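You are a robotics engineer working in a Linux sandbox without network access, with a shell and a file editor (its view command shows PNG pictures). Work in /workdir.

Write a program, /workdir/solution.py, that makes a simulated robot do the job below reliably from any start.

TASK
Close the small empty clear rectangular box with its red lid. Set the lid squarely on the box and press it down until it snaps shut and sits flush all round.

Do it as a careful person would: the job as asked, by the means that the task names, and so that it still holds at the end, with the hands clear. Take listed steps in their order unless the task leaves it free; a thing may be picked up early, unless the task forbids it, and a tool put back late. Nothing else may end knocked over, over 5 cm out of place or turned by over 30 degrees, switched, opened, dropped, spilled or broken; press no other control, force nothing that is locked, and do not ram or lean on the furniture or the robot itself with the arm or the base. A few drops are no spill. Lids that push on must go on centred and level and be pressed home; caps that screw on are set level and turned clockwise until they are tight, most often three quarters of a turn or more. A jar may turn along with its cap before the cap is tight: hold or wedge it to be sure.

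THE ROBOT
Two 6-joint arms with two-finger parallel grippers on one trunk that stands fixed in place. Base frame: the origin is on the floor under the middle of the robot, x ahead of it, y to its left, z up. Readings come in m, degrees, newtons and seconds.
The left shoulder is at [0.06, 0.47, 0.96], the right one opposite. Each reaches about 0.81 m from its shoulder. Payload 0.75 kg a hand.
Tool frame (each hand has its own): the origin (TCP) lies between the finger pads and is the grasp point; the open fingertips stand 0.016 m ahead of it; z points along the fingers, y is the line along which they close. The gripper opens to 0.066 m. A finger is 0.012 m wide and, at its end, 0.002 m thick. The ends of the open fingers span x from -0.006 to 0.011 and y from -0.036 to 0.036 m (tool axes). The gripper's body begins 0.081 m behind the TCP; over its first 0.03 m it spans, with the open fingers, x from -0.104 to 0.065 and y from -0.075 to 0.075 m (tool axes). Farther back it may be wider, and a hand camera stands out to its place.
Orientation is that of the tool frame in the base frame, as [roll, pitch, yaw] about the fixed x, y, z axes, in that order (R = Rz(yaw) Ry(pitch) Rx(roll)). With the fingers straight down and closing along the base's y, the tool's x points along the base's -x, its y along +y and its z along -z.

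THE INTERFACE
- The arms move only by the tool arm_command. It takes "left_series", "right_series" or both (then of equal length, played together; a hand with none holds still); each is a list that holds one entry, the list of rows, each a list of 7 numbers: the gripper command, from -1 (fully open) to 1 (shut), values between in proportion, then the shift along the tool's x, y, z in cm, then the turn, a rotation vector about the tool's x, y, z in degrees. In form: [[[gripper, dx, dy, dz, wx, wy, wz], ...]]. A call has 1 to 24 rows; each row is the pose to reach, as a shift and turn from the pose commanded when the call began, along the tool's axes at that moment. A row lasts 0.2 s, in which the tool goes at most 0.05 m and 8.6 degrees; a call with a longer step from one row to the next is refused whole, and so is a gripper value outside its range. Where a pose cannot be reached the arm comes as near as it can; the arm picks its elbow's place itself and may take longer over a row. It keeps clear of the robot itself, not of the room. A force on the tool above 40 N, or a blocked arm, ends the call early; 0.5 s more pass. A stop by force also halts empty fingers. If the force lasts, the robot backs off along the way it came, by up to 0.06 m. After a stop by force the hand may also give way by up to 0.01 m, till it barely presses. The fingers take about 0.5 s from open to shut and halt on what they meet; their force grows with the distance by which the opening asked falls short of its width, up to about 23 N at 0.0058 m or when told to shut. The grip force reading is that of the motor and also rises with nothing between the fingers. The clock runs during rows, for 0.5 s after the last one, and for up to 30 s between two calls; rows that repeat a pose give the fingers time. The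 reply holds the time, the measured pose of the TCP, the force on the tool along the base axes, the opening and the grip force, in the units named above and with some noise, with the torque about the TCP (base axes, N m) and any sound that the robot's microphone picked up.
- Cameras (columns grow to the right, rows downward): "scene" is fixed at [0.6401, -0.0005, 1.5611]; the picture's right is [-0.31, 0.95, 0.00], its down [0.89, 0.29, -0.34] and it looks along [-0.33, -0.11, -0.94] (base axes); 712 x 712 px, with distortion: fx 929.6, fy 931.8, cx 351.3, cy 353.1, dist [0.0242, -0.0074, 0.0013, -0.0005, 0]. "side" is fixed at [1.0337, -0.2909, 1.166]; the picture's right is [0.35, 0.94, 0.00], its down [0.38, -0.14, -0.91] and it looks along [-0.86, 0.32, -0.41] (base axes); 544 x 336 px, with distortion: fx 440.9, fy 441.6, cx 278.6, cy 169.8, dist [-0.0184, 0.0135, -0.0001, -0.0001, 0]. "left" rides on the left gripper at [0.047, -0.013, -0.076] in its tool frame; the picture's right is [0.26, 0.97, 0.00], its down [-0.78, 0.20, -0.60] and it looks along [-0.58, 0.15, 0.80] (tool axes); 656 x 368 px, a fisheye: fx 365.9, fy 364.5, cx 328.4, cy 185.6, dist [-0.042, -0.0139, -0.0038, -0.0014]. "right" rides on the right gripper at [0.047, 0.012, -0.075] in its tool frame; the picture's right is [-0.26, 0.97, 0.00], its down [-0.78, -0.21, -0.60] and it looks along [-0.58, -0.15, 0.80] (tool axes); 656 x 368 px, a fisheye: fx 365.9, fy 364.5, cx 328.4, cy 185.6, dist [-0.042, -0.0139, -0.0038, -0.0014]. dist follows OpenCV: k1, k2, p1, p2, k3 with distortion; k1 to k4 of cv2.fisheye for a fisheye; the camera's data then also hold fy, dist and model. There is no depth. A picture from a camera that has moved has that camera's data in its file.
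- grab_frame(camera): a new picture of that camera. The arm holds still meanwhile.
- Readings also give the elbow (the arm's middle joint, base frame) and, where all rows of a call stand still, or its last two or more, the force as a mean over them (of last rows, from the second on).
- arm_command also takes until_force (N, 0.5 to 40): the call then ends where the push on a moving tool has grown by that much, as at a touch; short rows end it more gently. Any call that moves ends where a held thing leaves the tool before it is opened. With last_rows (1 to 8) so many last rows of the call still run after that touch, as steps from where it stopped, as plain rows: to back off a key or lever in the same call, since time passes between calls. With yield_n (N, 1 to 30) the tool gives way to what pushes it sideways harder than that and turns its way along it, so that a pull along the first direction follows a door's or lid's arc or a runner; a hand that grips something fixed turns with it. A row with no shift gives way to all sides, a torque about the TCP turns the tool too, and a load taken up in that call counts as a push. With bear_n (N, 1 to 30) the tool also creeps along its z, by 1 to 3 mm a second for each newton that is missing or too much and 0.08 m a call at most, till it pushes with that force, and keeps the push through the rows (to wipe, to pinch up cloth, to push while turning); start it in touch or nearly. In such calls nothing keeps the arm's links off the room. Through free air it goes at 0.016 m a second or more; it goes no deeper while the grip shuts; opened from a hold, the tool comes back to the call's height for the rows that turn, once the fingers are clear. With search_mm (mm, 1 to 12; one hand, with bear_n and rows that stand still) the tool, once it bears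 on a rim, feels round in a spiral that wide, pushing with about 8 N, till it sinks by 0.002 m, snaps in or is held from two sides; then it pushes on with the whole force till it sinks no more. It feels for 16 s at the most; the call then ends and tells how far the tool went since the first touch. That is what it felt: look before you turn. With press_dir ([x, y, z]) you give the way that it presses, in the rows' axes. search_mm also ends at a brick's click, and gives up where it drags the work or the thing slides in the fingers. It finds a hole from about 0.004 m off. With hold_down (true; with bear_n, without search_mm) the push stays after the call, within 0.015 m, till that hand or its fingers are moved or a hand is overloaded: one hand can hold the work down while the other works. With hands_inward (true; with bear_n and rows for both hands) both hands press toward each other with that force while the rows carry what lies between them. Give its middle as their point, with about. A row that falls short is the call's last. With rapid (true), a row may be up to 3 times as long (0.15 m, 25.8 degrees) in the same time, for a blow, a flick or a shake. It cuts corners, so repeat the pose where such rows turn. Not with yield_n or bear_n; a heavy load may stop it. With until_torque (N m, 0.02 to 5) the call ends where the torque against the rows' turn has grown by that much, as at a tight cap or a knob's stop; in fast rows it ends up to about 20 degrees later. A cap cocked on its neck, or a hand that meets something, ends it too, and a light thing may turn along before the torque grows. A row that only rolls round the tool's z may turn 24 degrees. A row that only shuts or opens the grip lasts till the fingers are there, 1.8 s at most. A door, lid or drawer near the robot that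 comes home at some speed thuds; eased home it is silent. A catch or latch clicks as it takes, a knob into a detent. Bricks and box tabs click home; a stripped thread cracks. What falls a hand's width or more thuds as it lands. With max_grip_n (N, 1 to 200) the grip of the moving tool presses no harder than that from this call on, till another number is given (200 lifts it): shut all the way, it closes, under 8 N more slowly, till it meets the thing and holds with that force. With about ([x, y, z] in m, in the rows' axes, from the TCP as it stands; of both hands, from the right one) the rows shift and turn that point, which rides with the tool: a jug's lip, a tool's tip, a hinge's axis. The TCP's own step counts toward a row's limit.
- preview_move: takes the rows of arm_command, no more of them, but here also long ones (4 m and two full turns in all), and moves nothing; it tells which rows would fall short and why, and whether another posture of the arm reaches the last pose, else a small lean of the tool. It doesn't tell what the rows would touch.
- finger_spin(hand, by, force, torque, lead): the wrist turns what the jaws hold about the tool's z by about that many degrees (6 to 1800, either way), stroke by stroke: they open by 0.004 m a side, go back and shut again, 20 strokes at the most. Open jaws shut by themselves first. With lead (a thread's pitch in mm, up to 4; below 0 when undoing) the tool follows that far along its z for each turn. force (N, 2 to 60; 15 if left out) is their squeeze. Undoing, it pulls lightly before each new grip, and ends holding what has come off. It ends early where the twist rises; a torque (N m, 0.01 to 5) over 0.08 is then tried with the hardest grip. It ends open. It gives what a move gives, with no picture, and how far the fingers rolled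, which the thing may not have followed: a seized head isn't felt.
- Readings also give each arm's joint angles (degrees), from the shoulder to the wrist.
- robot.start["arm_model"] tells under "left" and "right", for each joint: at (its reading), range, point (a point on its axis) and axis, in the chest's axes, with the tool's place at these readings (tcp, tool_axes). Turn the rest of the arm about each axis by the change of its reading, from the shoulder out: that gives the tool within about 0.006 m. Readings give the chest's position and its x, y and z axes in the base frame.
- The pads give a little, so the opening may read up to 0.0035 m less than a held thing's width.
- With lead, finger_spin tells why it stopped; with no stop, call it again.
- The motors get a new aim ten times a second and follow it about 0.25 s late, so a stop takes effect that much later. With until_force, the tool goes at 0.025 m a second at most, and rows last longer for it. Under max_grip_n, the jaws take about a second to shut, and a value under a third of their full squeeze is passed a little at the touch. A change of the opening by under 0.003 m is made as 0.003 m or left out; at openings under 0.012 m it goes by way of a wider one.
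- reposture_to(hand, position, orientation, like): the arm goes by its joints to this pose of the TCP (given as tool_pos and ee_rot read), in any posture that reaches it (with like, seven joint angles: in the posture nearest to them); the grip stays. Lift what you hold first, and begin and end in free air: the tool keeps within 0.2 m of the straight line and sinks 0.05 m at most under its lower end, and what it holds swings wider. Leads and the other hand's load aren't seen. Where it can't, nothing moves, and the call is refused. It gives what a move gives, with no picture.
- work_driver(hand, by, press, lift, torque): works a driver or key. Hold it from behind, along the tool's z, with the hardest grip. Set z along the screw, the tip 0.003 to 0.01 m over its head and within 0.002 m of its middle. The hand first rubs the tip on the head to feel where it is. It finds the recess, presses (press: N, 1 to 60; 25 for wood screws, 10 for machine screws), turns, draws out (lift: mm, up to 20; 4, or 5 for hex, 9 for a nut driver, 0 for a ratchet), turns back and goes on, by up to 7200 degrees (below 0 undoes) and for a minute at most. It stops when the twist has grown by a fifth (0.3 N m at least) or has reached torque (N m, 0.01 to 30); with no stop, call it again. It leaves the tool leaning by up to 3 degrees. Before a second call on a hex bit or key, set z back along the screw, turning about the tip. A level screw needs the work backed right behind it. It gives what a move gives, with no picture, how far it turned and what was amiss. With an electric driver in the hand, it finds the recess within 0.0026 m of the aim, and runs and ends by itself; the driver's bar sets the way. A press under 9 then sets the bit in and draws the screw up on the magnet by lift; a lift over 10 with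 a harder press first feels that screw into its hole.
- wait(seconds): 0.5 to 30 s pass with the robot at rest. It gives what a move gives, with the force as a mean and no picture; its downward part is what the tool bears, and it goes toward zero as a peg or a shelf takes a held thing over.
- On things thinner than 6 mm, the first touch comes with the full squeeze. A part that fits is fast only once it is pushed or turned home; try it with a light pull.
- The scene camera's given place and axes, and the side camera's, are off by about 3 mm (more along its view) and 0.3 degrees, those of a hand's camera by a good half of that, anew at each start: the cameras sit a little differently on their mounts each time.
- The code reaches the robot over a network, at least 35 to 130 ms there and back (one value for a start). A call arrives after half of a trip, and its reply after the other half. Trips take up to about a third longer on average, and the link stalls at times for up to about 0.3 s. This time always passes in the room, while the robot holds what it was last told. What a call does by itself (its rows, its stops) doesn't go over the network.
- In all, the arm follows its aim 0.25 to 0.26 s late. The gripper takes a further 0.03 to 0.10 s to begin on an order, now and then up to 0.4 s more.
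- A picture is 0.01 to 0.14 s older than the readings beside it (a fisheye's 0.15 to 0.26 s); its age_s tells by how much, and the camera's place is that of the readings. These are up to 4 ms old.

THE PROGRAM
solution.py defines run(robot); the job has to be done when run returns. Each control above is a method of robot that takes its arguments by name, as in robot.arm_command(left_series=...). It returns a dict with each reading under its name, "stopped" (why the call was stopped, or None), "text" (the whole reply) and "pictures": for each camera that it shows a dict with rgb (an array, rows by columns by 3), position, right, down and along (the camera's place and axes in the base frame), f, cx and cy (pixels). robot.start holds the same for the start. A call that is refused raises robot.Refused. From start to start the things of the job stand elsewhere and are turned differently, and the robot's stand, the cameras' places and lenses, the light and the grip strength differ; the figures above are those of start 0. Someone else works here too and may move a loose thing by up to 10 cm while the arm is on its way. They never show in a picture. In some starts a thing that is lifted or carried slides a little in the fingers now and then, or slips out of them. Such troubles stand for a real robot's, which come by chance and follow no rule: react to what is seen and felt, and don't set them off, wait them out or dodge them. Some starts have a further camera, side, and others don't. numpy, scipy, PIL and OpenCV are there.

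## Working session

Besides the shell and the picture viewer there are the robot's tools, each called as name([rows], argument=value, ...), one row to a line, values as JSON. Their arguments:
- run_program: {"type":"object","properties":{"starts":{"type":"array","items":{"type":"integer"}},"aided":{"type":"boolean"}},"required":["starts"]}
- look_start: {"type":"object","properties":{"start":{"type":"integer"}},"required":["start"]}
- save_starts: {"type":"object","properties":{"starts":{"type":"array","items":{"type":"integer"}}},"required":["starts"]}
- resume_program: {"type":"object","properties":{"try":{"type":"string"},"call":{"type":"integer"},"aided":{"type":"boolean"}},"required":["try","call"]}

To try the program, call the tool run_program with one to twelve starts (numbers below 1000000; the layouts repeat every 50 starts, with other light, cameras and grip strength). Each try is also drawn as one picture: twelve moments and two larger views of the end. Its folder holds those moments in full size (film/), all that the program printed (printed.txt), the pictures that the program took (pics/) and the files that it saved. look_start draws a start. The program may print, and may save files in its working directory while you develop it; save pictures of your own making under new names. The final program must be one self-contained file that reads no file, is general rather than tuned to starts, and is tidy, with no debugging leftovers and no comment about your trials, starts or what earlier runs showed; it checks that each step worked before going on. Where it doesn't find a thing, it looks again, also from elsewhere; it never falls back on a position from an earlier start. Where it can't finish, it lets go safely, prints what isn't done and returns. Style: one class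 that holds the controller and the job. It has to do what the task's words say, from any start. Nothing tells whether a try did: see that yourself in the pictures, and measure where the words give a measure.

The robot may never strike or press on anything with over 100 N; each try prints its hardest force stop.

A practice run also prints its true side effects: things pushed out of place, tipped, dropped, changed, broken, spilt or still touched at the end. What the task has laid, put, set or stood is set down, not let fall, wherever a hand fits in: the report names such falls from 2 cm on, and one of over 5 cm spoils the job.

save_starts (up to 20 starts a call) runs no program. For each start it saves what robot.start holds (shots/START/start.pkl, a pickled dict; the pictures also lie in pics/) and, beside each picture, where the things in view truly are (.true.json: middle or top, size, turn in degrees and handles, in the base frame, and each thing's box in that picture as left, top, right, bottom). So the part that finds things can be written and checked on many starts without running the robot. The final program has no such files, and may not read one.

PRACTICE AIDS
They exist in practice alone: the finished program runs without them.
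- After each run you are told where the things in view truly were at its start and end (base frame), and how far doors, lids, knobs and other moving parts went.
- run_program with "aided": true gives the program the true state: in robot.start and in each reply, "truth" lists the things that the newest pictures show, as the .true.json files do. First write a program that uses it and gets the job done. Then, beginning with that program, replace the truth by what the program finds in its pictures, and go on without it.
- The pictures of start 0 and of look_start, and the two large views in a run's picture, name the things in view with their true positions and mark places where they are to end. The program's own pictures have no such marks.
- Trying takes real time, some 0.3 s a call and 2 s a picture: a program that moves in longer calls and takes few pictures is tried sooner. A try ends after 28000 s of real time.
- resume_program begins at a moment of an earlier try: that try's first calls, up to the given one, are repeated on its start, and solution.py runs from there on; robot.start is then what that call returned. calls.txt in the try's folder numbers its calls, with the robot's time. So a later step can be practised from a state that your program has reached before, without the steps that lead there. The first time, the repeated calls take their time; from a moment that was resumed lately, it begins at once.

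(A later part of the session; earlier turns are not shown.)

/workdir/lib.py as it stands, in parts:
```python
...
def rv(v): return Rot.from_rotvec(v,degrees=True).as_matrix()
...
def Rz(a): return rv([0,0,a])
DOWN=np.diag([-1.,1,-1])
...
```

```bash
cd /workdir; cat > t5.py <<'E'
from lib import *; import glob
def things(s):
    th={}
    for f in glob.glob(f'shots/{s}/pics/*.true.json'):
        for t in json.load(open(f))['things']:
            if 'size' in t: th.setdefault(t['name'],t)
    return th
if __name__=='__main__':
  for s in range(30):
    th=things(s); d=pickle.load(open(f'shots/{s}/start.pkl','rb'))
    L=np.r_[th['lid']['centre'][:2],0]; ly=(th['lid']['yaw']+180+90)%180-90; B=np.r_[th['sample box']['centre'][:2],0]; by=th['sample box']['yaw']
    rel=Rz(-ly)@(B-L); out=f"{s:2d} rel {rel[:2]} yaw {(by-ly+90)%180-90:4.0f} "
    for h,sh in (('right',[0.06,-0.47,0]),('left',[0.06,0.47,0])):
        res=[]
        for pitch in (18,28,38,48):
            best=None
            for e in (0,180):
                Q=Rz(by+e); G=Q@rv([0,-pitch,0])@DOWN
                tcp=B+Q@[-0.09,0,0.80]; w=tcp-G[:,2]*0.2
                D=np.linalg.norm(w-sh-[0,0,0.96])
                if best is None or D<best[0]:
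                    # body points vs storage box
                    pts=tcp-[0,0,0.02]+np.array([[x,y,z] for x in (0.065,0) for y in (-0.075,0,0.075) for z in (-0.081,-0.11,-0.2)])@G.T
                    pts=pts[pts[:,2]<0.87]; q=(pts-L)@Rz(ly); q=(q-[0.393,0.445,0])@Rz(6); dd=np.linalg.norm(np.maximum(np.abs(q[:,:2])-[0.157,0.143],0),axis=1).min()
                    best=(D,dd,w[0])
            res.append(f"{best[0]:.3f}"+(f"({best[1]:.2f},{best[2]:.2f})" if h=='left' and pitch in(18,28) else ''))
        out+=h[0]+' '+' '.join(res)+'  '
    print(out)
E
python3 t5.py
```

```text
 0 rel [0.041 0.157] yaw   72 r 0.607 0.606 0.607 0.609  l 0.540(0.08,0.45) 0.509(0.07,0.44) 0.481 0.459  
 1 rel [0.0283 0.157 ] yaw   81 r 0.558 0.560 0.564 0.569  l 0.489(0.12,0.35) 0.457(0.11,0.33) 0.427 0.402  
 2 rel [0.1619 0.1718] yaw   -7 r 0.515 0.484 0.457 0.434  l 0.575(0.20,0.33) 0.580(0.21,0.31) 0.587 0.595  
 3 rel [0.0594 0.2475] yaw  -67 r 0.601 0.603 0.606 0.611  l 0.423(0.16,0.26) 0.398(0.16,0.23) 0.377 0.361  
 4 rel [0.0926 0.2284] yaw  -11 r 0.502 0.473 0.447 0.426  l 0.563(0.25,0.31) 0.568(0.26,0.28) 0.574 0.581  
 5 rel [0.0106 0.1506] yaw  -76 r 0.561 0.567 0.574 0.582  l 0.468(0.20,0.27) 0.440(0.20,0.24) 0.416 0.397  
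 6 rel [0.087  0.2171] yaw   87 r 0.622 0.624 0.627 0.632  l 0.423(0.07,0.34) 0.391(0.07,0.31) 0.361 0.336  
 7 rel [-0.004  0.21 ] yaw   74 r 0.499 0.467 0.439 0.415  l 0.393(0.12,0.39) 0.384(0.12,0.40) 0.378 0.376  
 8 rel [0.0474 0.2383] yaw  -81 r 0.612 0.620 0.628 0.637  l 0.415(0.14,0.27) 0.385(0.14,0.25) 0.359 0.337  
 9 rel [0.1096 0.2906] yaw   24 r 0.535 0.502 0.473 0.449  l 0.408(0.00,0.42) 0.405(0.00,0.43) 0.405 0.407  
10 rel [0.1047 0.3154] yaw   46 r 0.556 0.529 0.504 0.485  l 0.328(0.00,0.34) 0.312(0.00,0.34) 0.300 0.293  
11 rel [0.041  0.2885] yaw   48 r 0.540 0.514 0.491 0.473  l 0.346(0.02,0.35) 0.327(0.01,0.35) 0.312 0.302  
12 rel [-0.0007  0.2242] yaw   57 r 0.508 0.489 0.474 0.463  l 0.389(0.08,0.34) 0.362(0.07,0.33) 0.339 0.321  
13 rel [0.0099 0.2008] yaw   -4 r 0.469 0.439 0.412 0.390  l 0.557(0.06,0.51) 0.564(0.05,0.53) 0.573 0.582  
14 rel [-0.014  0.182] yaw  -12 r 0.598 0.598 0.600 0.604  l 0.380(0.36,0.19) 0.363(0.37,0.16) 0.350 0.342  
15 rel [0.0962 0.2531] yaw  -73 r 0.652 0.657 0.662 0.669  l 0.399(0.11,0.28) 0.371(0.11,0.26) 0.345 0.325  
16 rel [0.0665 0.1301] yaw   14 r 0.461 0.430 0.402 0.379  l 0.630(0.04,0.56) 0.627(0.04,0.58) 0.626 0.627  
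17 rel [0.0778 0.3041] yaw   81 r 0.595 0.589 0.585 0.583  l 0.338(0.05,0.28) 0.305(0.05,0.26) 0.276 0.252  
18 rel [0.0962 0.2348] yaw  -75 r 0.672 0.679 0.687 0.695  l 0.366(0.10,0.27) 0.336(0.11,0.24) 0.310 0.290  
19 rel [0.1103 0.2531] yaw  -75 r 0.717 0.721 0.727 0.733  l 0.391(0.09,0.33) 0.360(0.09,0.31) 0.331 0.308  
20 rel [0.1018 0.2998] yaw  -46 r 0.607 0.599 0.592 0.589  l 0.403(0.16,0.24) 0.389(0.17,0.21) 0.378 0.371  
21 rel [0.0014 0.2051] yaw   77 r 0.512 0.510 0.509 0.511  l 0.447(0.13,0.31) 0.414(0.12,0.29) 0.385 0.360  
22 rel [0.0679 0.2305] yaw  -61 r 0.652 0.651 0.651 0.653  l 0.386(0.16,0.27) 0.362(0.17,0.24) 0.341 0.326  
23 rel [0.1308 0.1379] yaw   -2 r 0.520 0.487 0.458 0.433  l 0.664(0.24,0.41) 0.670(0.26,0.39) 0.677 0.685  
24 rel [0.0488 0.2609] yaw   13 r 0.503 0.470 0.440 0.416  l 0.511(0.02,0.50) 0.511(0.01,0.51) 0.514 0.519  
25 rel [0.004 0.197] yaw   35 r 0.510 0.484 0.461 0.442  l 0.491(0.37,0.23) 0.500(0.38,0.20) 0.509 0.520  
26 rel [0.0156 0.256 ] yaw  -35 r 0.529 0.513 0.500 0.491  l 0.484(0.28,0.25) 0.477(0.29,0.21) 0.473 0.472  
27 rel [-0.0042  0.2376] yaw   84 r 0.571 0.567 0.565 0.566  l 0.358(0.15,0.26) 0.325(0.15,0.24) 0.296 0.271  
28 rel [0.1266 0.285 ] yaw  -87 r 0.727 0.727 0.727 0.730  l 0.308(0.04,0.31) 0.275(0.04,0.28) 0.245 0.221  
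29 rel [0.0679 0.2998] yaw   63 r 0.541 0.524 0.511 0.501  l 0.356(0.02,0.32) 0.328(0.01,0.31) 0.303 0.283  
```

```bash
cd /workdir; ls; cat lib.py; cat vis.py; cat ctl.py
```

```text
__pycache__
crop.py
ctl.py
lib.py
mont.py
pics
runs
shots
solution.py
start0
summ.py
t1.py
t2.py
t3.py
t4.py
t5.py
v
vis.py
import numpy as np, cv2, pickle, math
from scipy.spatial.transform import Rotation as Rot
np.set_printoptions(precision=4,suppress=True,linewidth=160)
def rpy(a): return Rot.from_euler('xyz',a,degrees=True).as_matrix()
def rv(v): return Rot.from_rotvec(v,degrees=True).as_matrix()
def torv(R): return Rot.from_matrix(R).as_rotvec(degrees=True)
def Rz(a): return rv([0,0,a])
DOWN=np.diag([-1.,1,-1])
class Bot:
    def __init__(s,robot):
        s.r=robot; s.last=robot.start; s.cmd={}; s.grip={'left':-1,'right':-1}; s.n=0; s.log=[]
        for h in ('left','right'): s.cmd[h]=s.pose(h)
    def pose(s,h): return np.array(s.last[h+'_tool_pos']),rpy(s.last[h+'_ee_rot'])
    def rows(s,h,p,R,g,n,hold=0):
        p0,R0=s.cmd[h]; d=R0.T@(p-p0)*100; w=torv(R0.T@R)
        rows=[[g,*(d*k/n),*(w*k/n)] for k in range(1,n+1)]
        return [[float(x) for x in r] for r in rows+[rows[-1]]*hold]
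    def move(s,h,p=None,R=None,g=None,step=0.04,astep=8,hold=0,verbose=False,**kw):
        p=s.cmd[h][0] if p is None else np.array(p,float); R=s.cmd[h][1] if R is None else R
        if g is not None: s.grip[h]=g
        while True:
            p0,R0=s.cmd[h]; w=torv(R0.T@R)
            n=max(1,math.ceil(max(np.linalg.norm(p-p0)/step,np.linalg.norm(w)/astep)))
            f=min(1,(24-hold)/n); pp=p0+(p-p0)*f; RR=R0@rv(w*f)
            s.last=s.r.arm_command(**{h+'_series':[s.rows(h,pp,RR,s.grip[h],min(n,24-hold),hold)]},**kw)
            s.cmd[h]=(pp,RR)
            if verbose: print(s.last['text'])
            if s.last['stopped']:
                print('STOP',s.last['stopped']); s.cmd[h]=s.pose(h); return s.last
            if f==1: return s.last
    def show(s,h,tag=''):
        p,R=s.pose(h); c,C=s.cmd[h]
        print(tag,'t',s.last['time_s'],h,'pos',p,'err mm',(p-c)*1000,'rot err',np.round(torv(R@C.T),1),'F',s.last[h+'_wrist_force'],'gap',s.last[h+'_finger_gap'],s.last[h+'_finger_force'],'q',s.last[h+'_joint angles'])
    def pic(s,cam):
        r=s.r.grab_frame(camera=cam); s.got=r
        return r['pictures'][cam]
    def truth(s,name,rep=None):
        rep=rep or s.r.start
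        for t in rep['truth']:
            if t['name']==name: return t

import json
def loadpic(path):
    c=json.load(open(path[:-4]+'.json'))
    for k in ('position','right','down','along','dist'): c[k]=np.array(c[k],float)
    c['rgb']=cv2.imread(path)[:,:,::-1].copy(); return c
def camR(c):
    M=np.array([c['right'],c['down'],c['along']]).T
    U,_,V=np.linalg.svd(M); return U@V
def projc(c,q):
    d=c['dist']
    if c['model']=='fisheye':
        r=np.hypot(q[...,0],q[...,1])+1e-12; t=np.arctan2(r,q[...,2]); t2=t*t
        k=t*(1+t2*(d[0]+t2*(d[1]+t2*(d[2]+t2*d[3]))))/r
        x,y=q[...,0]*k,q[...,1]*k
    else:
        a,b=q[...,0]/q[...,2],q[...,1]/q[...,2]; r2=a*a+b*b; k=1+r2*(d[0]+r2*(d[1]+r2*d[4]))
        x=a*k+2*d[2]*a*b+d[3]*(r2+2*a*a); y=b*k+d[2]*(r2+2*b*b)+2*d[3]*a*b
    return np.stack([c['f']*x+c['cx'],c['fy']*y+c['cy']],-1)
def proj(c,P): return projc(c,(np.asarray(P)-c['position'])@camR(c))
def rrect(L,W,r,z=0,n=8,m=6):
    pts=[]
    C=[(1,1),(-1,1),(-1,-1),(1,-1)]
    for k,(sx,sy) in enumerate(C):
        a=np.radians(np.linspace(90*k,90*k+90,n))
        arc=np.c_[sx*(L/2-r)+r*np.cos(a),sy*(W/2-r)+r*np.sin(a)]
        pts.append(arc)
    out=[]
    for k in range(4):
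        out.append(pts[k]); a,b=pts[k][-1],pts[(k+1)%4][0]
        out.append(a+(b-a)*np.linspace(0,1,m+2)[1:-1,None])
    P=np.vstack(out); return np.c_[P,np.full(len(P),z)]
def draw(im,uv,col=(0,255,0),k=1,closed=True):
    cv2.polylines(im,[np.round(((uv+0.5)*k-0.5)*16).astype(np.int32)],closed,col,1,cv2.LINE_AA,4)

def settle(b,h,p,R,tol=0.0015,n=4,**kw):
    """drive the reading to p by offsetting the command"""
    b.move(h,p+getattr(b,'off',np.zeros(3))*0,R,hold=1,**kw)
    for _ in range(n):
        q,Q=b.pose(h); e=p-q
        if np.linalg.norm(e)<tol: break
        b.move(h,b.cmd[h][0]+e*0.8,None,hold=1,**kw)
def rayc(c,uv):
    uv=np.asarray(uv,float).reshape(-1,1,2); K=np.array([[c['f'],0,c['cx']],[0,c['fy'],c['cy']],[0,0,1]])
    n=(cv2.fisheye.undistortPoints(uv,K,np.asarray(c['dist'],float)) if c['model']=='fisheye' else cv2.undistortPoints(uv,K,np.asarray(c['dist'],float))).reshape(-1,2)
    return np.c_[n,np.ones(len(n))]
def ray(c,uv): return rayc(c,uv)@camR(c).T
def onplane(c,uv,z):
    d=ray(c,uv); return c['position']+d*((z-c['position'][2])/d[:,2:])
class Kin:
    def __init__(s,start,h):
        m=start['arm_model'][h]; use=[0,1,3,4,5,6]
        C=np.array(start['chest axes']).T; o=np.array(start['chest position'])
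        C=np.eye(3); o=np.round(o,3)
        s.q0=np.array(m['at'])[use]; s.lim=np.array(m['range'])[use]
        s.pt=np.array(m['point'])[use]@C.T+o; a=np.array(m['axis'])[use]@C.T; s.ax=a/np.linalg.norm(a,axis=1)[:,None]
        s.p0=C@np.array(m['tcp'])+o; U,_,V=np.linalg.svd(C@np.array(m['tool_axes']).T); s.R0=U@V
    def fk(s,q,jac=False):
        R=np.eye(3); t=np.zeros(3); A=[];P=[]
        for k in range(6):
            A.append(R@s.ax[k]); P.append(R@s.pt[k]+t)
            r=cv2.Rodrigues(s.ax[k]*math.radians(q[k]-s.q0[k]))[0]
            t=t+R@(s.pt[k]-r@s.pt[k]); R=R@r
        p=R@s.p0+t; R=R@s.R0
        if not jac: return p,R
        A=np.array(A); return p,R,np.vstack([np.cross(A,p-np.array(P)).T,A.T])
    def ik(s,p,R,q,n=30):
        q=np.array(q,float)
        for _ in range(n):
            pp,RR,J=s.fk(q,True); e=np.r_[p-pp,0.2*cv2.Rodrigues(R@RR.T)[0].ravel()]
            if np.linalg.norm(e)<1e-5: break
            J[3:]*=0.2
            d=np.degrees(J.T@np.linalg.solve(J@J.T+1e-5*np.eye(6),e)); d*=min(1,20/np.abs(d).max())
            q=np.clip(q+d,s.lim[:,0],s.lim[:,1])
        return q,np.linalg.norm(e)
def getq(rep,h): return np.array(rep[h+'_joint angles'])[[0,1,3,4,5,6]]
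from lib import *
from scipy.ndimage import map_coordinates
from scipy.spatial import ConvexHull
SH=dict(L=0.170,W=0.098,r=0.030,H=0.017,e=0.0035,ez=0.0039,tx=0.0848,tw=0.025,tz=0.012,tb=-0.010,tx2=0.085,tp=0.0)
def lid_parts(s=None):
    s=s or SH
    rings=[rrect(s['L']+2*s['tp'],s['W']+2*s['tp'],s['r']+s['tp'],0,10,0)]
    for a in np.radians([0,30,60,90]):
        i=s['e']*(1-np.cos(a)); z=s['H']-s['ez']*(1-np.sin(a))
        rings.append(rrect(s['L']-2*i,s['W']-2*i,s['r']-i,z,10,0))
    parts=[np.vstack(rings)]
    for g in (1,-1):
        parts.append(np.array([[g*(x+d),y,z] for d in (-0.002,0) for y in (-s['tw'],s['tw']) for x,z in ((s['tx'],s['tb']),(s['tx2'],s['tz']))]))
    return parts
def silhouette(parts,eye,step=0.004):
    """eye in lid frame -> list of (part,i,j,t), points, outward 3D normals"""
    w=-eye/np.linalg.norm(eye); a=np.cross(w,[0.3,0.5,0.81]); a/=np.linalg.norm(a); b=np.cross(w,a)
    flat=lambda P:np.c_[(P-eye)@a,(P-eye)@b]/((P-eye)@w)[:,None]
    hulls=[ConvexHull(flat(P)) for P in parts]
    out=[];N=[];idx=[]
    for k,(P,h) in enumerate(zip(parts,hulls)):
        v=h.vertices; A=P[v]; B=P[np.roll(v,-1)]
        ln=np.linalg.norm(np.cross(B-A,(A-eye)/np.linalg.norm(A-eye,axis=1)[:,None]),axis=1); cum=np.r_[0,np.cumsum(ln)]
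        s=np.arange(step/2,cum[-1],step if k==0 else step/2); i=np.searchsorted(cum,s)-1; t=(s-cum[i])/ln[i]
        Q=A[i]+(B[i]-A[i])*t[:,None]
        n=np.cross(B[i]-A[i],Q-eye); n/=np.linalg.norm(n,axis=1)[:,None]
        n*=np.sign(np.sum(n*(Q-P.mean(0)),1))[:,None]
        keep=np.ones(len(Q),bool)
        for m,o in enumerate(hulls):
            if m!=k: keep&=(flat(Q+n*0.0005)@o.equations[:,:2].T+o.equations[:,2]).max(1)>0
        out.append(Q[keep]); N.append(n[keep]); idx+= [(k,v[x],v[(x+1)%len(v)],y) for x,y in zip(i[keep],t[keep])]
    return np.vstack(out),np.vstack(N),idx
def sample(img,uv):
    sh=uv.shape[:-1]; m=uv.reshape(-1,uv.shape[-2],2).astype(np.float32)
    return cv2.remap(img,m[...,0],m[...,1],cv2.INTER_LINEAR,borderMode=cv2.BORDER_REPLICATE).reshape(sh+img.shape[2:])
def prep(c):
    if 'f32' not in c:
        c['f32']=cv2.GaussianBlur(c['rgb'].astype(np.float32),(0,0),0.6)
        f=c['f32']; c['red']=(f[...,0]-f[...,1])/(f[...,0]+f[...,1]+25)
        c['R']=camR(c)
    return c
def find_edges(c,uv,n,reach):
    s=np.arange(-reach-4,reach+4.01,0.5)
    pts=uv[:,None]+n[:,None]*s[None,:,None]
    red=sample(c['red'],pts); col=sample(c['f32'],pts)
    h,w=c['red'].shape
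    drop=red[:,4:-12]-red[:,12:-4]           # 2 px inside minus 2 px outside
    inside=red[:,2:-14]; outside=red[:,14:-2]
    sc=np.where((inside>0.13)&(outside<0.16),drop,0)*(1-0.3*np.abs(s[8:-8])/reach)
    k=sc.argmax(1); r=np.arange(len(uv)); ok=sc[r,k]>0.06; k=k+8
    win=col[r[:,None],k[:,None]+np.arange(-6,7)]
    ci,co=win[:,:2].mean(1),win[:,-2:].mean(1); d=ci-co
    a=np.clip(np.sum((win-co[:,None])*d[:,None],2)/(np.sum(d*d,1)[:,None]+1e-6),-0.1,1.1)
    off=s[k]+(a.sum(1)-6.5)*0.5
    e=uv+n*off[:,None]
    ok&=(e[:,0]>3)&(e[:,0]<w-4)&(e[:,1]>3)&(e[:,1]<h-4)
    dark=co.max(1)<0.4*np.median(ci[ok,0]) if ok.any() else ok
    return e,ok&~dark,ok&dark
def fit_lid(c,p,R,reaches=(25,15,8,5,3,3),parts=None,prior=(0.02,10),use_dark=False,info=None):
    prep(c); parts=parts or lid_parts(); p=np.array(p,float); p0,R0=p.copy(),R.copy()
    for reach in reaches:
        Q,N,idx=silhouette(parts,R.T@(c['position']-p))
        uv=proj(c,Q@R.T+p); n=proj(c,(Q+N*1e-4)@R.T+p)-uv; n/=np.linalg.norm(n,axis=1)[:,None]
        e,ok,dk=find_edges(c,uv,n,reach)
        if use_dark and reach<=5: ok=ok|dk
        if ok.sum()<10: return None
        for it in range(3):
            f=lambda x:np.sum((proj(c,Q[ok]@(rv(x[3:])@R).T+p+x[:3]*1e-3)-e[ok])*n[ok],1)
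            r=f(np.zeros(6)); J=np.array([(f(np.eye(6)[i]*0.01)-r)/0.01 for i in range(6)]).T
            sg=max(0.4,reach/5); w=1/(1+(r/sg)**2)/ (0.5*sg/0.4)**2
            P=np.diag([1/(prior[0]*1e3)**2]*3+[1/prior[1]**2]*3); x0=np.r_[(p-p0)*1e3,torv(R@R0.T)]
            Hs=J.T@(J*w[:,None])+P
            x=-np.linalg.solve(Hs,J.T@(w*r)+P@x0); p=p+x[:3]*1e-3; R=rv(x[3:])@R
    r=f(np.zeros(6))
    if info is not None: info.update(uv=proj(c,Q@R.T+p),e=e,ok=ok,n=n,idx=idx,r=r,good=int((np.abs(r)<1).sum()),tot=len(Q),sd=np.sqrt(np.diag(np.linalg.inv(Hs))),mad=np.median(np.abs(r)))
    return p,R
def overlay(c,info,k=2):
    im=cv2.resize(c['rgb'][:,:,::-1],None,fx=k,fy=k,interpolation=cv2.INTER_CUBIC)
    for u,e,o in zip(info['uv'],info['e'],info['ok']):
        cv2.circle(im,tuple(np.round((u+.5)*k-.5).astype(int).tolist()),1,(0,255,0) if o else (255,0,0),-1)
    return im
from vis import *
HI=np.array([0.1,0.6,0.25,0.2,0.25,0.2]); LO=-np.array([0.1,1.4,0.25,0.2,0.25,0.2])
TOL=np.array([0.08,0.1,0.15,0.4,0.25,0.5])
class Ctl(Bot):
    def __init__(s,robot):
        super().__init__(robot); s.K={h:Kin(robot.start,h) for h in ('left','right')}; s.bias={h:np.zeros(6) for h in s.K}
    def q(s,h): return s.K[h].ik(*s.pose(h),getq(s.last,h))[0]
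    def goto(s,h,p,R,tol=0.001,n=4,quiet=False,**kw):
        K=s.K[h]; q=s.q(h); qt,err=K.ik(p,R,q)
        if err>1e-3: print('unreachable',p,err); raise RuntimeError
        for i in range(n):
            e=qt-q; b=s.bias[h]+(e*0.9 if i else 0)
            if i==0: b=np.where(e>TOL,HI,np.where(e<-TOL,LO,b))
            else: b=np.where(e>TOL,np.maximum(b,HI),np.where(e<-TOL,np.minimum(b,LO),s.bias[h]))
            s.bias[h]=np.clip(b,2.2*LO-.3,2.5*HI+.3)
            s.move(h,*K.fk(qt+s.bias[h]),**kw); q=s.q(h)
            d=s.pose(h)[0]-p
            if np.linalg.norm(d)<tol or s.last['stopped']: break
        if not quiet: print('goto',h,i+1,'err',d*1e3,np.round(torv(s.pose(h)[1]@R.T),1),'q',np.round(q),'F',s.last[h+'_wrist_force'],'gap',s.last[h+'_finger_gap'],s.last[h+'_finger_force'])
    def see(s,cam,p,R,**kw):
        c=s.pic(cam); inf={}; res=fit_lid(c,p,R,info=inf,**kw)
        if res is None: print('no lid'); return p,R
        print('  see',cam,res[0],'rpy',np.round(Rot.from_matrix(res[1]).as_euler('xyz',degrees=True),1),inf['good'],'/',inf['tot'],'mad',round(inf['mad'],2),np.round(inf['sd'],1))
        s.n+=1; cv2.imwrite(f'fit_{s.n:02d}_{cam}.png',overlay(c,inf,1))
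        return res
    def tr(s,rep=None):
        rep=rep or s.last
        for t in rep.get('truth',[]):
            if t['name'] in ('lid','sample box'): print('  TRUE',t['name'],t['centre'],t['yaw'],'tilt',t['tilt'],t['foot_top_z'])
def gcmd(gap): return 1-2*gap/0.066
KNOWN=('time_s','left_','right_','chest','left joints','right joints')
def extra(rep): return [l for l in rep['text'].split('\n') if not l.startswith(KNOWN)]
```

```bash
cd /workdir; cat solution.py; cat t5.py; cat t4.py; cat mont.py; ls runs shots
```

```text
import sys; sys.path.insert(0,'/workdir')
from ctl import *
def run(robot):
    b=Ctl(robot); h='right'; b.grip[h]=1
    p,R=b.pose(h); b.cmd[h]=(p-np.array([4.4241,6.2562,24.2703])*1e-3,rv([-1.8,1.4,-0.2])@R)
    z0=b.cmd[h][0].copy(); K=b.K[h]
    for k in range(1,12):
        b.move(h,z0-np.array([0.0005,0.0008,0.004])*k,hold=2); b.show(h); b.tr()
        print(extra(b.last),b.last.get(h+'_mean force'),b.last[h+'_ft_torque'],K.ik(*b.cmd[h],b.q(h))[0]-b.q(h))
        if b.last['stopped']: break
    b.move(h,p+[0,0,0.05],R,hold=1); b.tr(); b.pic('side')
from lib import *; import glob
def things(s):
    th={}
    for f in glob.glob(f'shots/{s}/pics/*.true.json'):
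        for t in json.load(open(f))['things']:
            if 'size' in t: th.setdefault(t['name'],t)
    return th
if __name__=='__main__':
  for s in range(30):
    th=things(s); d=pickle.load(open(f'shots/{s}/start.pkl','rb'))
    L=np.r_[th['lid']['centre'][:2],0]; ly=(th['lid']['yaw']+180+90)%180-90; B=np.r_[th['sample box']['centre'][:2],0]; by=th['sample box']['yaw']
    rel=Rz(-ly)@(B-L); out=f"{s:2d} rel {rel[:2]} yaw {(by-ly+90)%180-90:4.0f} "
    for h,sh in (('right',[0.06,-0.47,0]),('left',[0.06,0.47,0])):
        res=[]
        for pitch in (18,28,38,48):
            best=None
            for e in (0,180):
                Q=Rz(by+e); G=Q@rv([0,-pitch,0])@DOWN
                tcp=B+Q@[-0.09,0,0.80]; w=tcp-G[:,2]*0.2
                D=np.linalg.norm(w-sh-[0,0,0.96])
                if best is None or D<best[0]:
                    # body points vs storage box
                    pts=tcp-[0,0,0.02]+np.array([[x,y,z] for x in (0.065,0) for y in (-0.075,0,0.075) for z in (-0.081,-0.11,-0.2)])@G.T
                    pts=pts[pts[:,2]<0.87]; q=(pts-L)@Rz(ly); q=(q-[0.393,0.445,0])@Rz(6); dd=np.linalg.norm(np.maximum(np.abs(q[:,:2])-[0.157,0.143],0),axis=1).min()
                    best=(D,dd,w[0])
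            res.append(f"{best[0]:.3f}"+(f"({best[1]:.2f},{best[2]:.2f})" if h=='left' and pitch in(18,28) else ''))
        out+=h[0]+' '+' '.join(res)+'  '
    print(out)
from vis import *; from mont import mont
ims=[]
for s in range(30):
    f=f'shots/{s}/pics/000_scene.png'; c=loadpic(f)
    t=[t for t in json.load(open(f[:-4]+'.true.json'))['things'] if t['name']=='sample box'][0]
    X,Y=np.meshgrid(np.arange(-0.1,0.1,0.00055),np.arange(-0.065,0.065,0.00055))
    P=np.stack([X,Y,0*X],-1)@Rz(t['yaw']).T+[*t['centre'][:2],0.781]
    ims.append(sample(c['rgb'],proj(c,P))[:,:,::-1])
mont(ims,'v/a.png',5,None,list(range(30)))
import sys, cv2, numpy as np
def mont(files, out, cols, size=None, labels=None):
    ims=[cv2.imread(f) if isinstance(f,str) else f for f in files]
    if size: ims=[cv2.resize(i,(size,int(size*i.shape[0]/i.shape[1])),interpolation=cv2.INTER_AREA if size<i.shape[1] else cv2.INTER_CUBIC) for i in ims]
    h=max(i.shape[0] for i in ims); w=max(i.shape[1] for i in ims)
    rows=(len(ims)+cols-1)//cols
    M=np.zeros((rows*h,cols*w,3),np.uint8)
    for k,i in enumerate(ims):
        i=np.ascontiguousarray(i)
        if labels: cv2.putText(i,str(labels[k]),(4,16),0,0.5,(0,255,255),1)
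        M[k//cols*h:k//cols*h+i.shape[0],k%cols*w:k%cols*w+i.shape[1]]=i
    cv2.imwrite(out,M)
if __name__=='__main__':
    mont(sys.argv[4:],sys.argv[1],int(sys.argv[2]),int(sys.argv[3]),[f.split('/')[-1][:-4] for f in sys.argv[4:]])
runs:
003_start2
004_start2
005_start2
006_start2
007_start2
008_start2
009_start2
010_start2

shots:
0
1
10
11
12
13
14
15
16
17
18
19
2
20
21
22
23
24
25
26
27
28
29
3
4
5
6
7
8
9
```

```bash
cd /workdir; python3 t5.py; python3 mont.py v/a.png 3 640 shots/{0,3,6,7,14,22}/pics/000_scene.png; ls shots/*/pics | grep -c side.png
```

```text
 0 rel [0.041 0.157] yaw   72 r 0.607 0.606 0.607 0.609  l 0.540(0.08,0.45) 0.509(0.07,0.44) 0.481 0.459  
 1 rel [0.0283 0.157 ] yaw   81 r 0.558 0.560 0.564 0.569  l 0.489(0.12,0.35) 0.457(0.11,0.33) 0.427 0.402  
 2 rel [0.1619 0.1718] yaw   -7 r 0.515 0.484 0.457 0.434  l 0.575(0.20,0.33) 0.580(0.21,0.31) 0.587 0.595  
 3 rel [0.0594 0.2475] yaw  -67 r 0.601 0.603 0.606 0.611  l 0.423(0.16,0.26) 0.398(0.16,0.23) 0.377 0.361  
 4 rel [0.0926 0.2284] yaw  -11 r 0.502 0.473 0.447 0.426  l 0.563(0.25,0.31) 0.568(0.26,0.28) 0.574 0.581  
 5 rel [0.0106 0.1506] yaw  -76 r 0.561 0.567 0.574 0.582  l 0.468(0.20,0.27) 0.440(0.20,0.24) 0.416 0.397  
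 6 rel [0.087  0.2171] yaw   87 r 0.622 0.624 0.627 0.632  l 0.423(0.07,0.34) 0.391(0.07,0.31) 0.361 0.336  
 7 rel [-0.004  0.21 ] yaw   74 r 0.499 0.467 0.439 0.415  l 0.393(0.12,0.39) 0.384(0.12,0.40) 0.378 0.376  
 8 rel [0.0474 0.2383] yaw  -81 r 0.612 0.620 0.628 0.637  l 0.415(0.14,0.27) 0.385(0.14,0.25) 0.359 0.337  
 9 rel [0.1096 0.2906] yaw   24 r 0.535 0.502 0.473 0.449  l 0.408(0.00,0.42) 0.405(0.00,0.43) 0.405 0.407  
10 rel [0.1047 0.3154] yaw   46 r 0.556 0.529 0.504 0.485  l 0.328(0.00,0.34) 0.312(0.00,0.34) 0.300 0.293  
11 rel [0.041  0.2885] yaw   48 r 0.540 0.514 0.491 0.473  l 0.346(0.02,0.35) 0.327(0.01,0.35) 0.312 0.302  
12 rel [-0.0007  0.2242] yaw   57 r 0.508 0.489 0.474 0.463  l 0.389(0.08,0.34) 0.362(0.07,0.33) 0.339 0.321  
13 rel [0.0099 0.2008] yaw   -4 r 0.469 0.439 0.412 0.390  l 0.557(0.06,0.51) 0.564(0.05,0.53) 0.573 0.582  
14 rel [-0.014  0.182] yaw  -12 r 0.598 0.598 0.600 0.604  l 0.380(0.36,0.19) 0.363(0.37,0.16) 0.350 0.342  
15 rel [0.0962 0.2531] yaw  -73 r 0.652 0.657 0.662 0.669  l 0.399(0.11,0.28) 0.371(0.11,0.26) 0.345 0.325  
16 rel [0.0665 0.1301] yaw   14 r 0.461 0.430 0.402 0.379  l 0.630(0.04,0.56) 0.627(0.04,0.58) 0.626 0.627  
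17 rel [0.0778 0.3041] yaw   81 r 0.595 0.589 0.585 0.583  l 0.338(0.05,0.28) 0.305(0.05,0.26) 0.276 0.252  
18 rel [0.0962 0.2348] yaw  -75 r 0.672 0.679 0.687 0.695  l 0.366(0.10,0.27) 0.336(0.11,0.24) 0.310 0.290  
19 rel [0.1103 0.2531] yaw  -75 r 0.717 0.721 0.727 0.733  l 0.391(0.09,0.33) 0.360(0.09,0.31) 0.331 0.308  
20 rel [0.1018 0.2998] yaw  -46 r 0.607 0.599 0.592 0.589  l 0.403(0.16,0.24) 0.389(0.17,0.21) 0.378 0.371  
21 rel [0.0014 0.2051] yaw   77 r 0.512 0.510 0.509 0.511  l 0.447(0.13,0.31) 0.414(0.12,0.29) 0.385 0.360  
22 rel [0.0679 0.2305] yaw  -61 r 0.652 0.651 0.651 0.653  l 0.386(0.16,0.27) 0.362(0.17,0.24) 0.341 0.326  
23 rel [0.1308 0.1379] yaw   -2 r 0.520 0.487 0.458 0.433  l 0.664(0.24,0.41) 0.670(0.26,0.39) 0.677 0.685  
24 rel [0.0488 0.2609] yaw   13 r 0.503 0.470 0.440 0.416  l 0.511(0.02,0.50) 0.511(0.01,0.51) 0.514 0.519  
25 rel [0.004 0.197] yaw   35 r 0.510 0.484 0.461 0.442  l 0.491(0.37,0.23) 0.500(0.38,0.20) 0.509 0.520  
26 rel [0.0156 0.256 ] yaw  -35 r 0.529 0.513 0.500 0.491  l 0.484(0.28,0.25) 0.477(0.29,0.21) 0.473 0.472  
27 rel [-0.0042  0.2376] yaw   84 r 0.571 0.567 0.565 0.566  l 0.358(0.15,0.26) 0.325(0.15,0.24) 0.296 0.271  
28 rel [0.1266 0.285 ] yaw  -87 r 0.727 0.727 0.727 0.730  l 0.308(0.04,0.31) 0.275(0.04,0.28) 0.245 0.221  
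29 rel [0.0679 0.2998] yaw   63 r 0.541 0.524 0.511 0.501  l 0.356(0.02,0.32) 0.328(0.01,0.31) 0.303 0.283  
30
```

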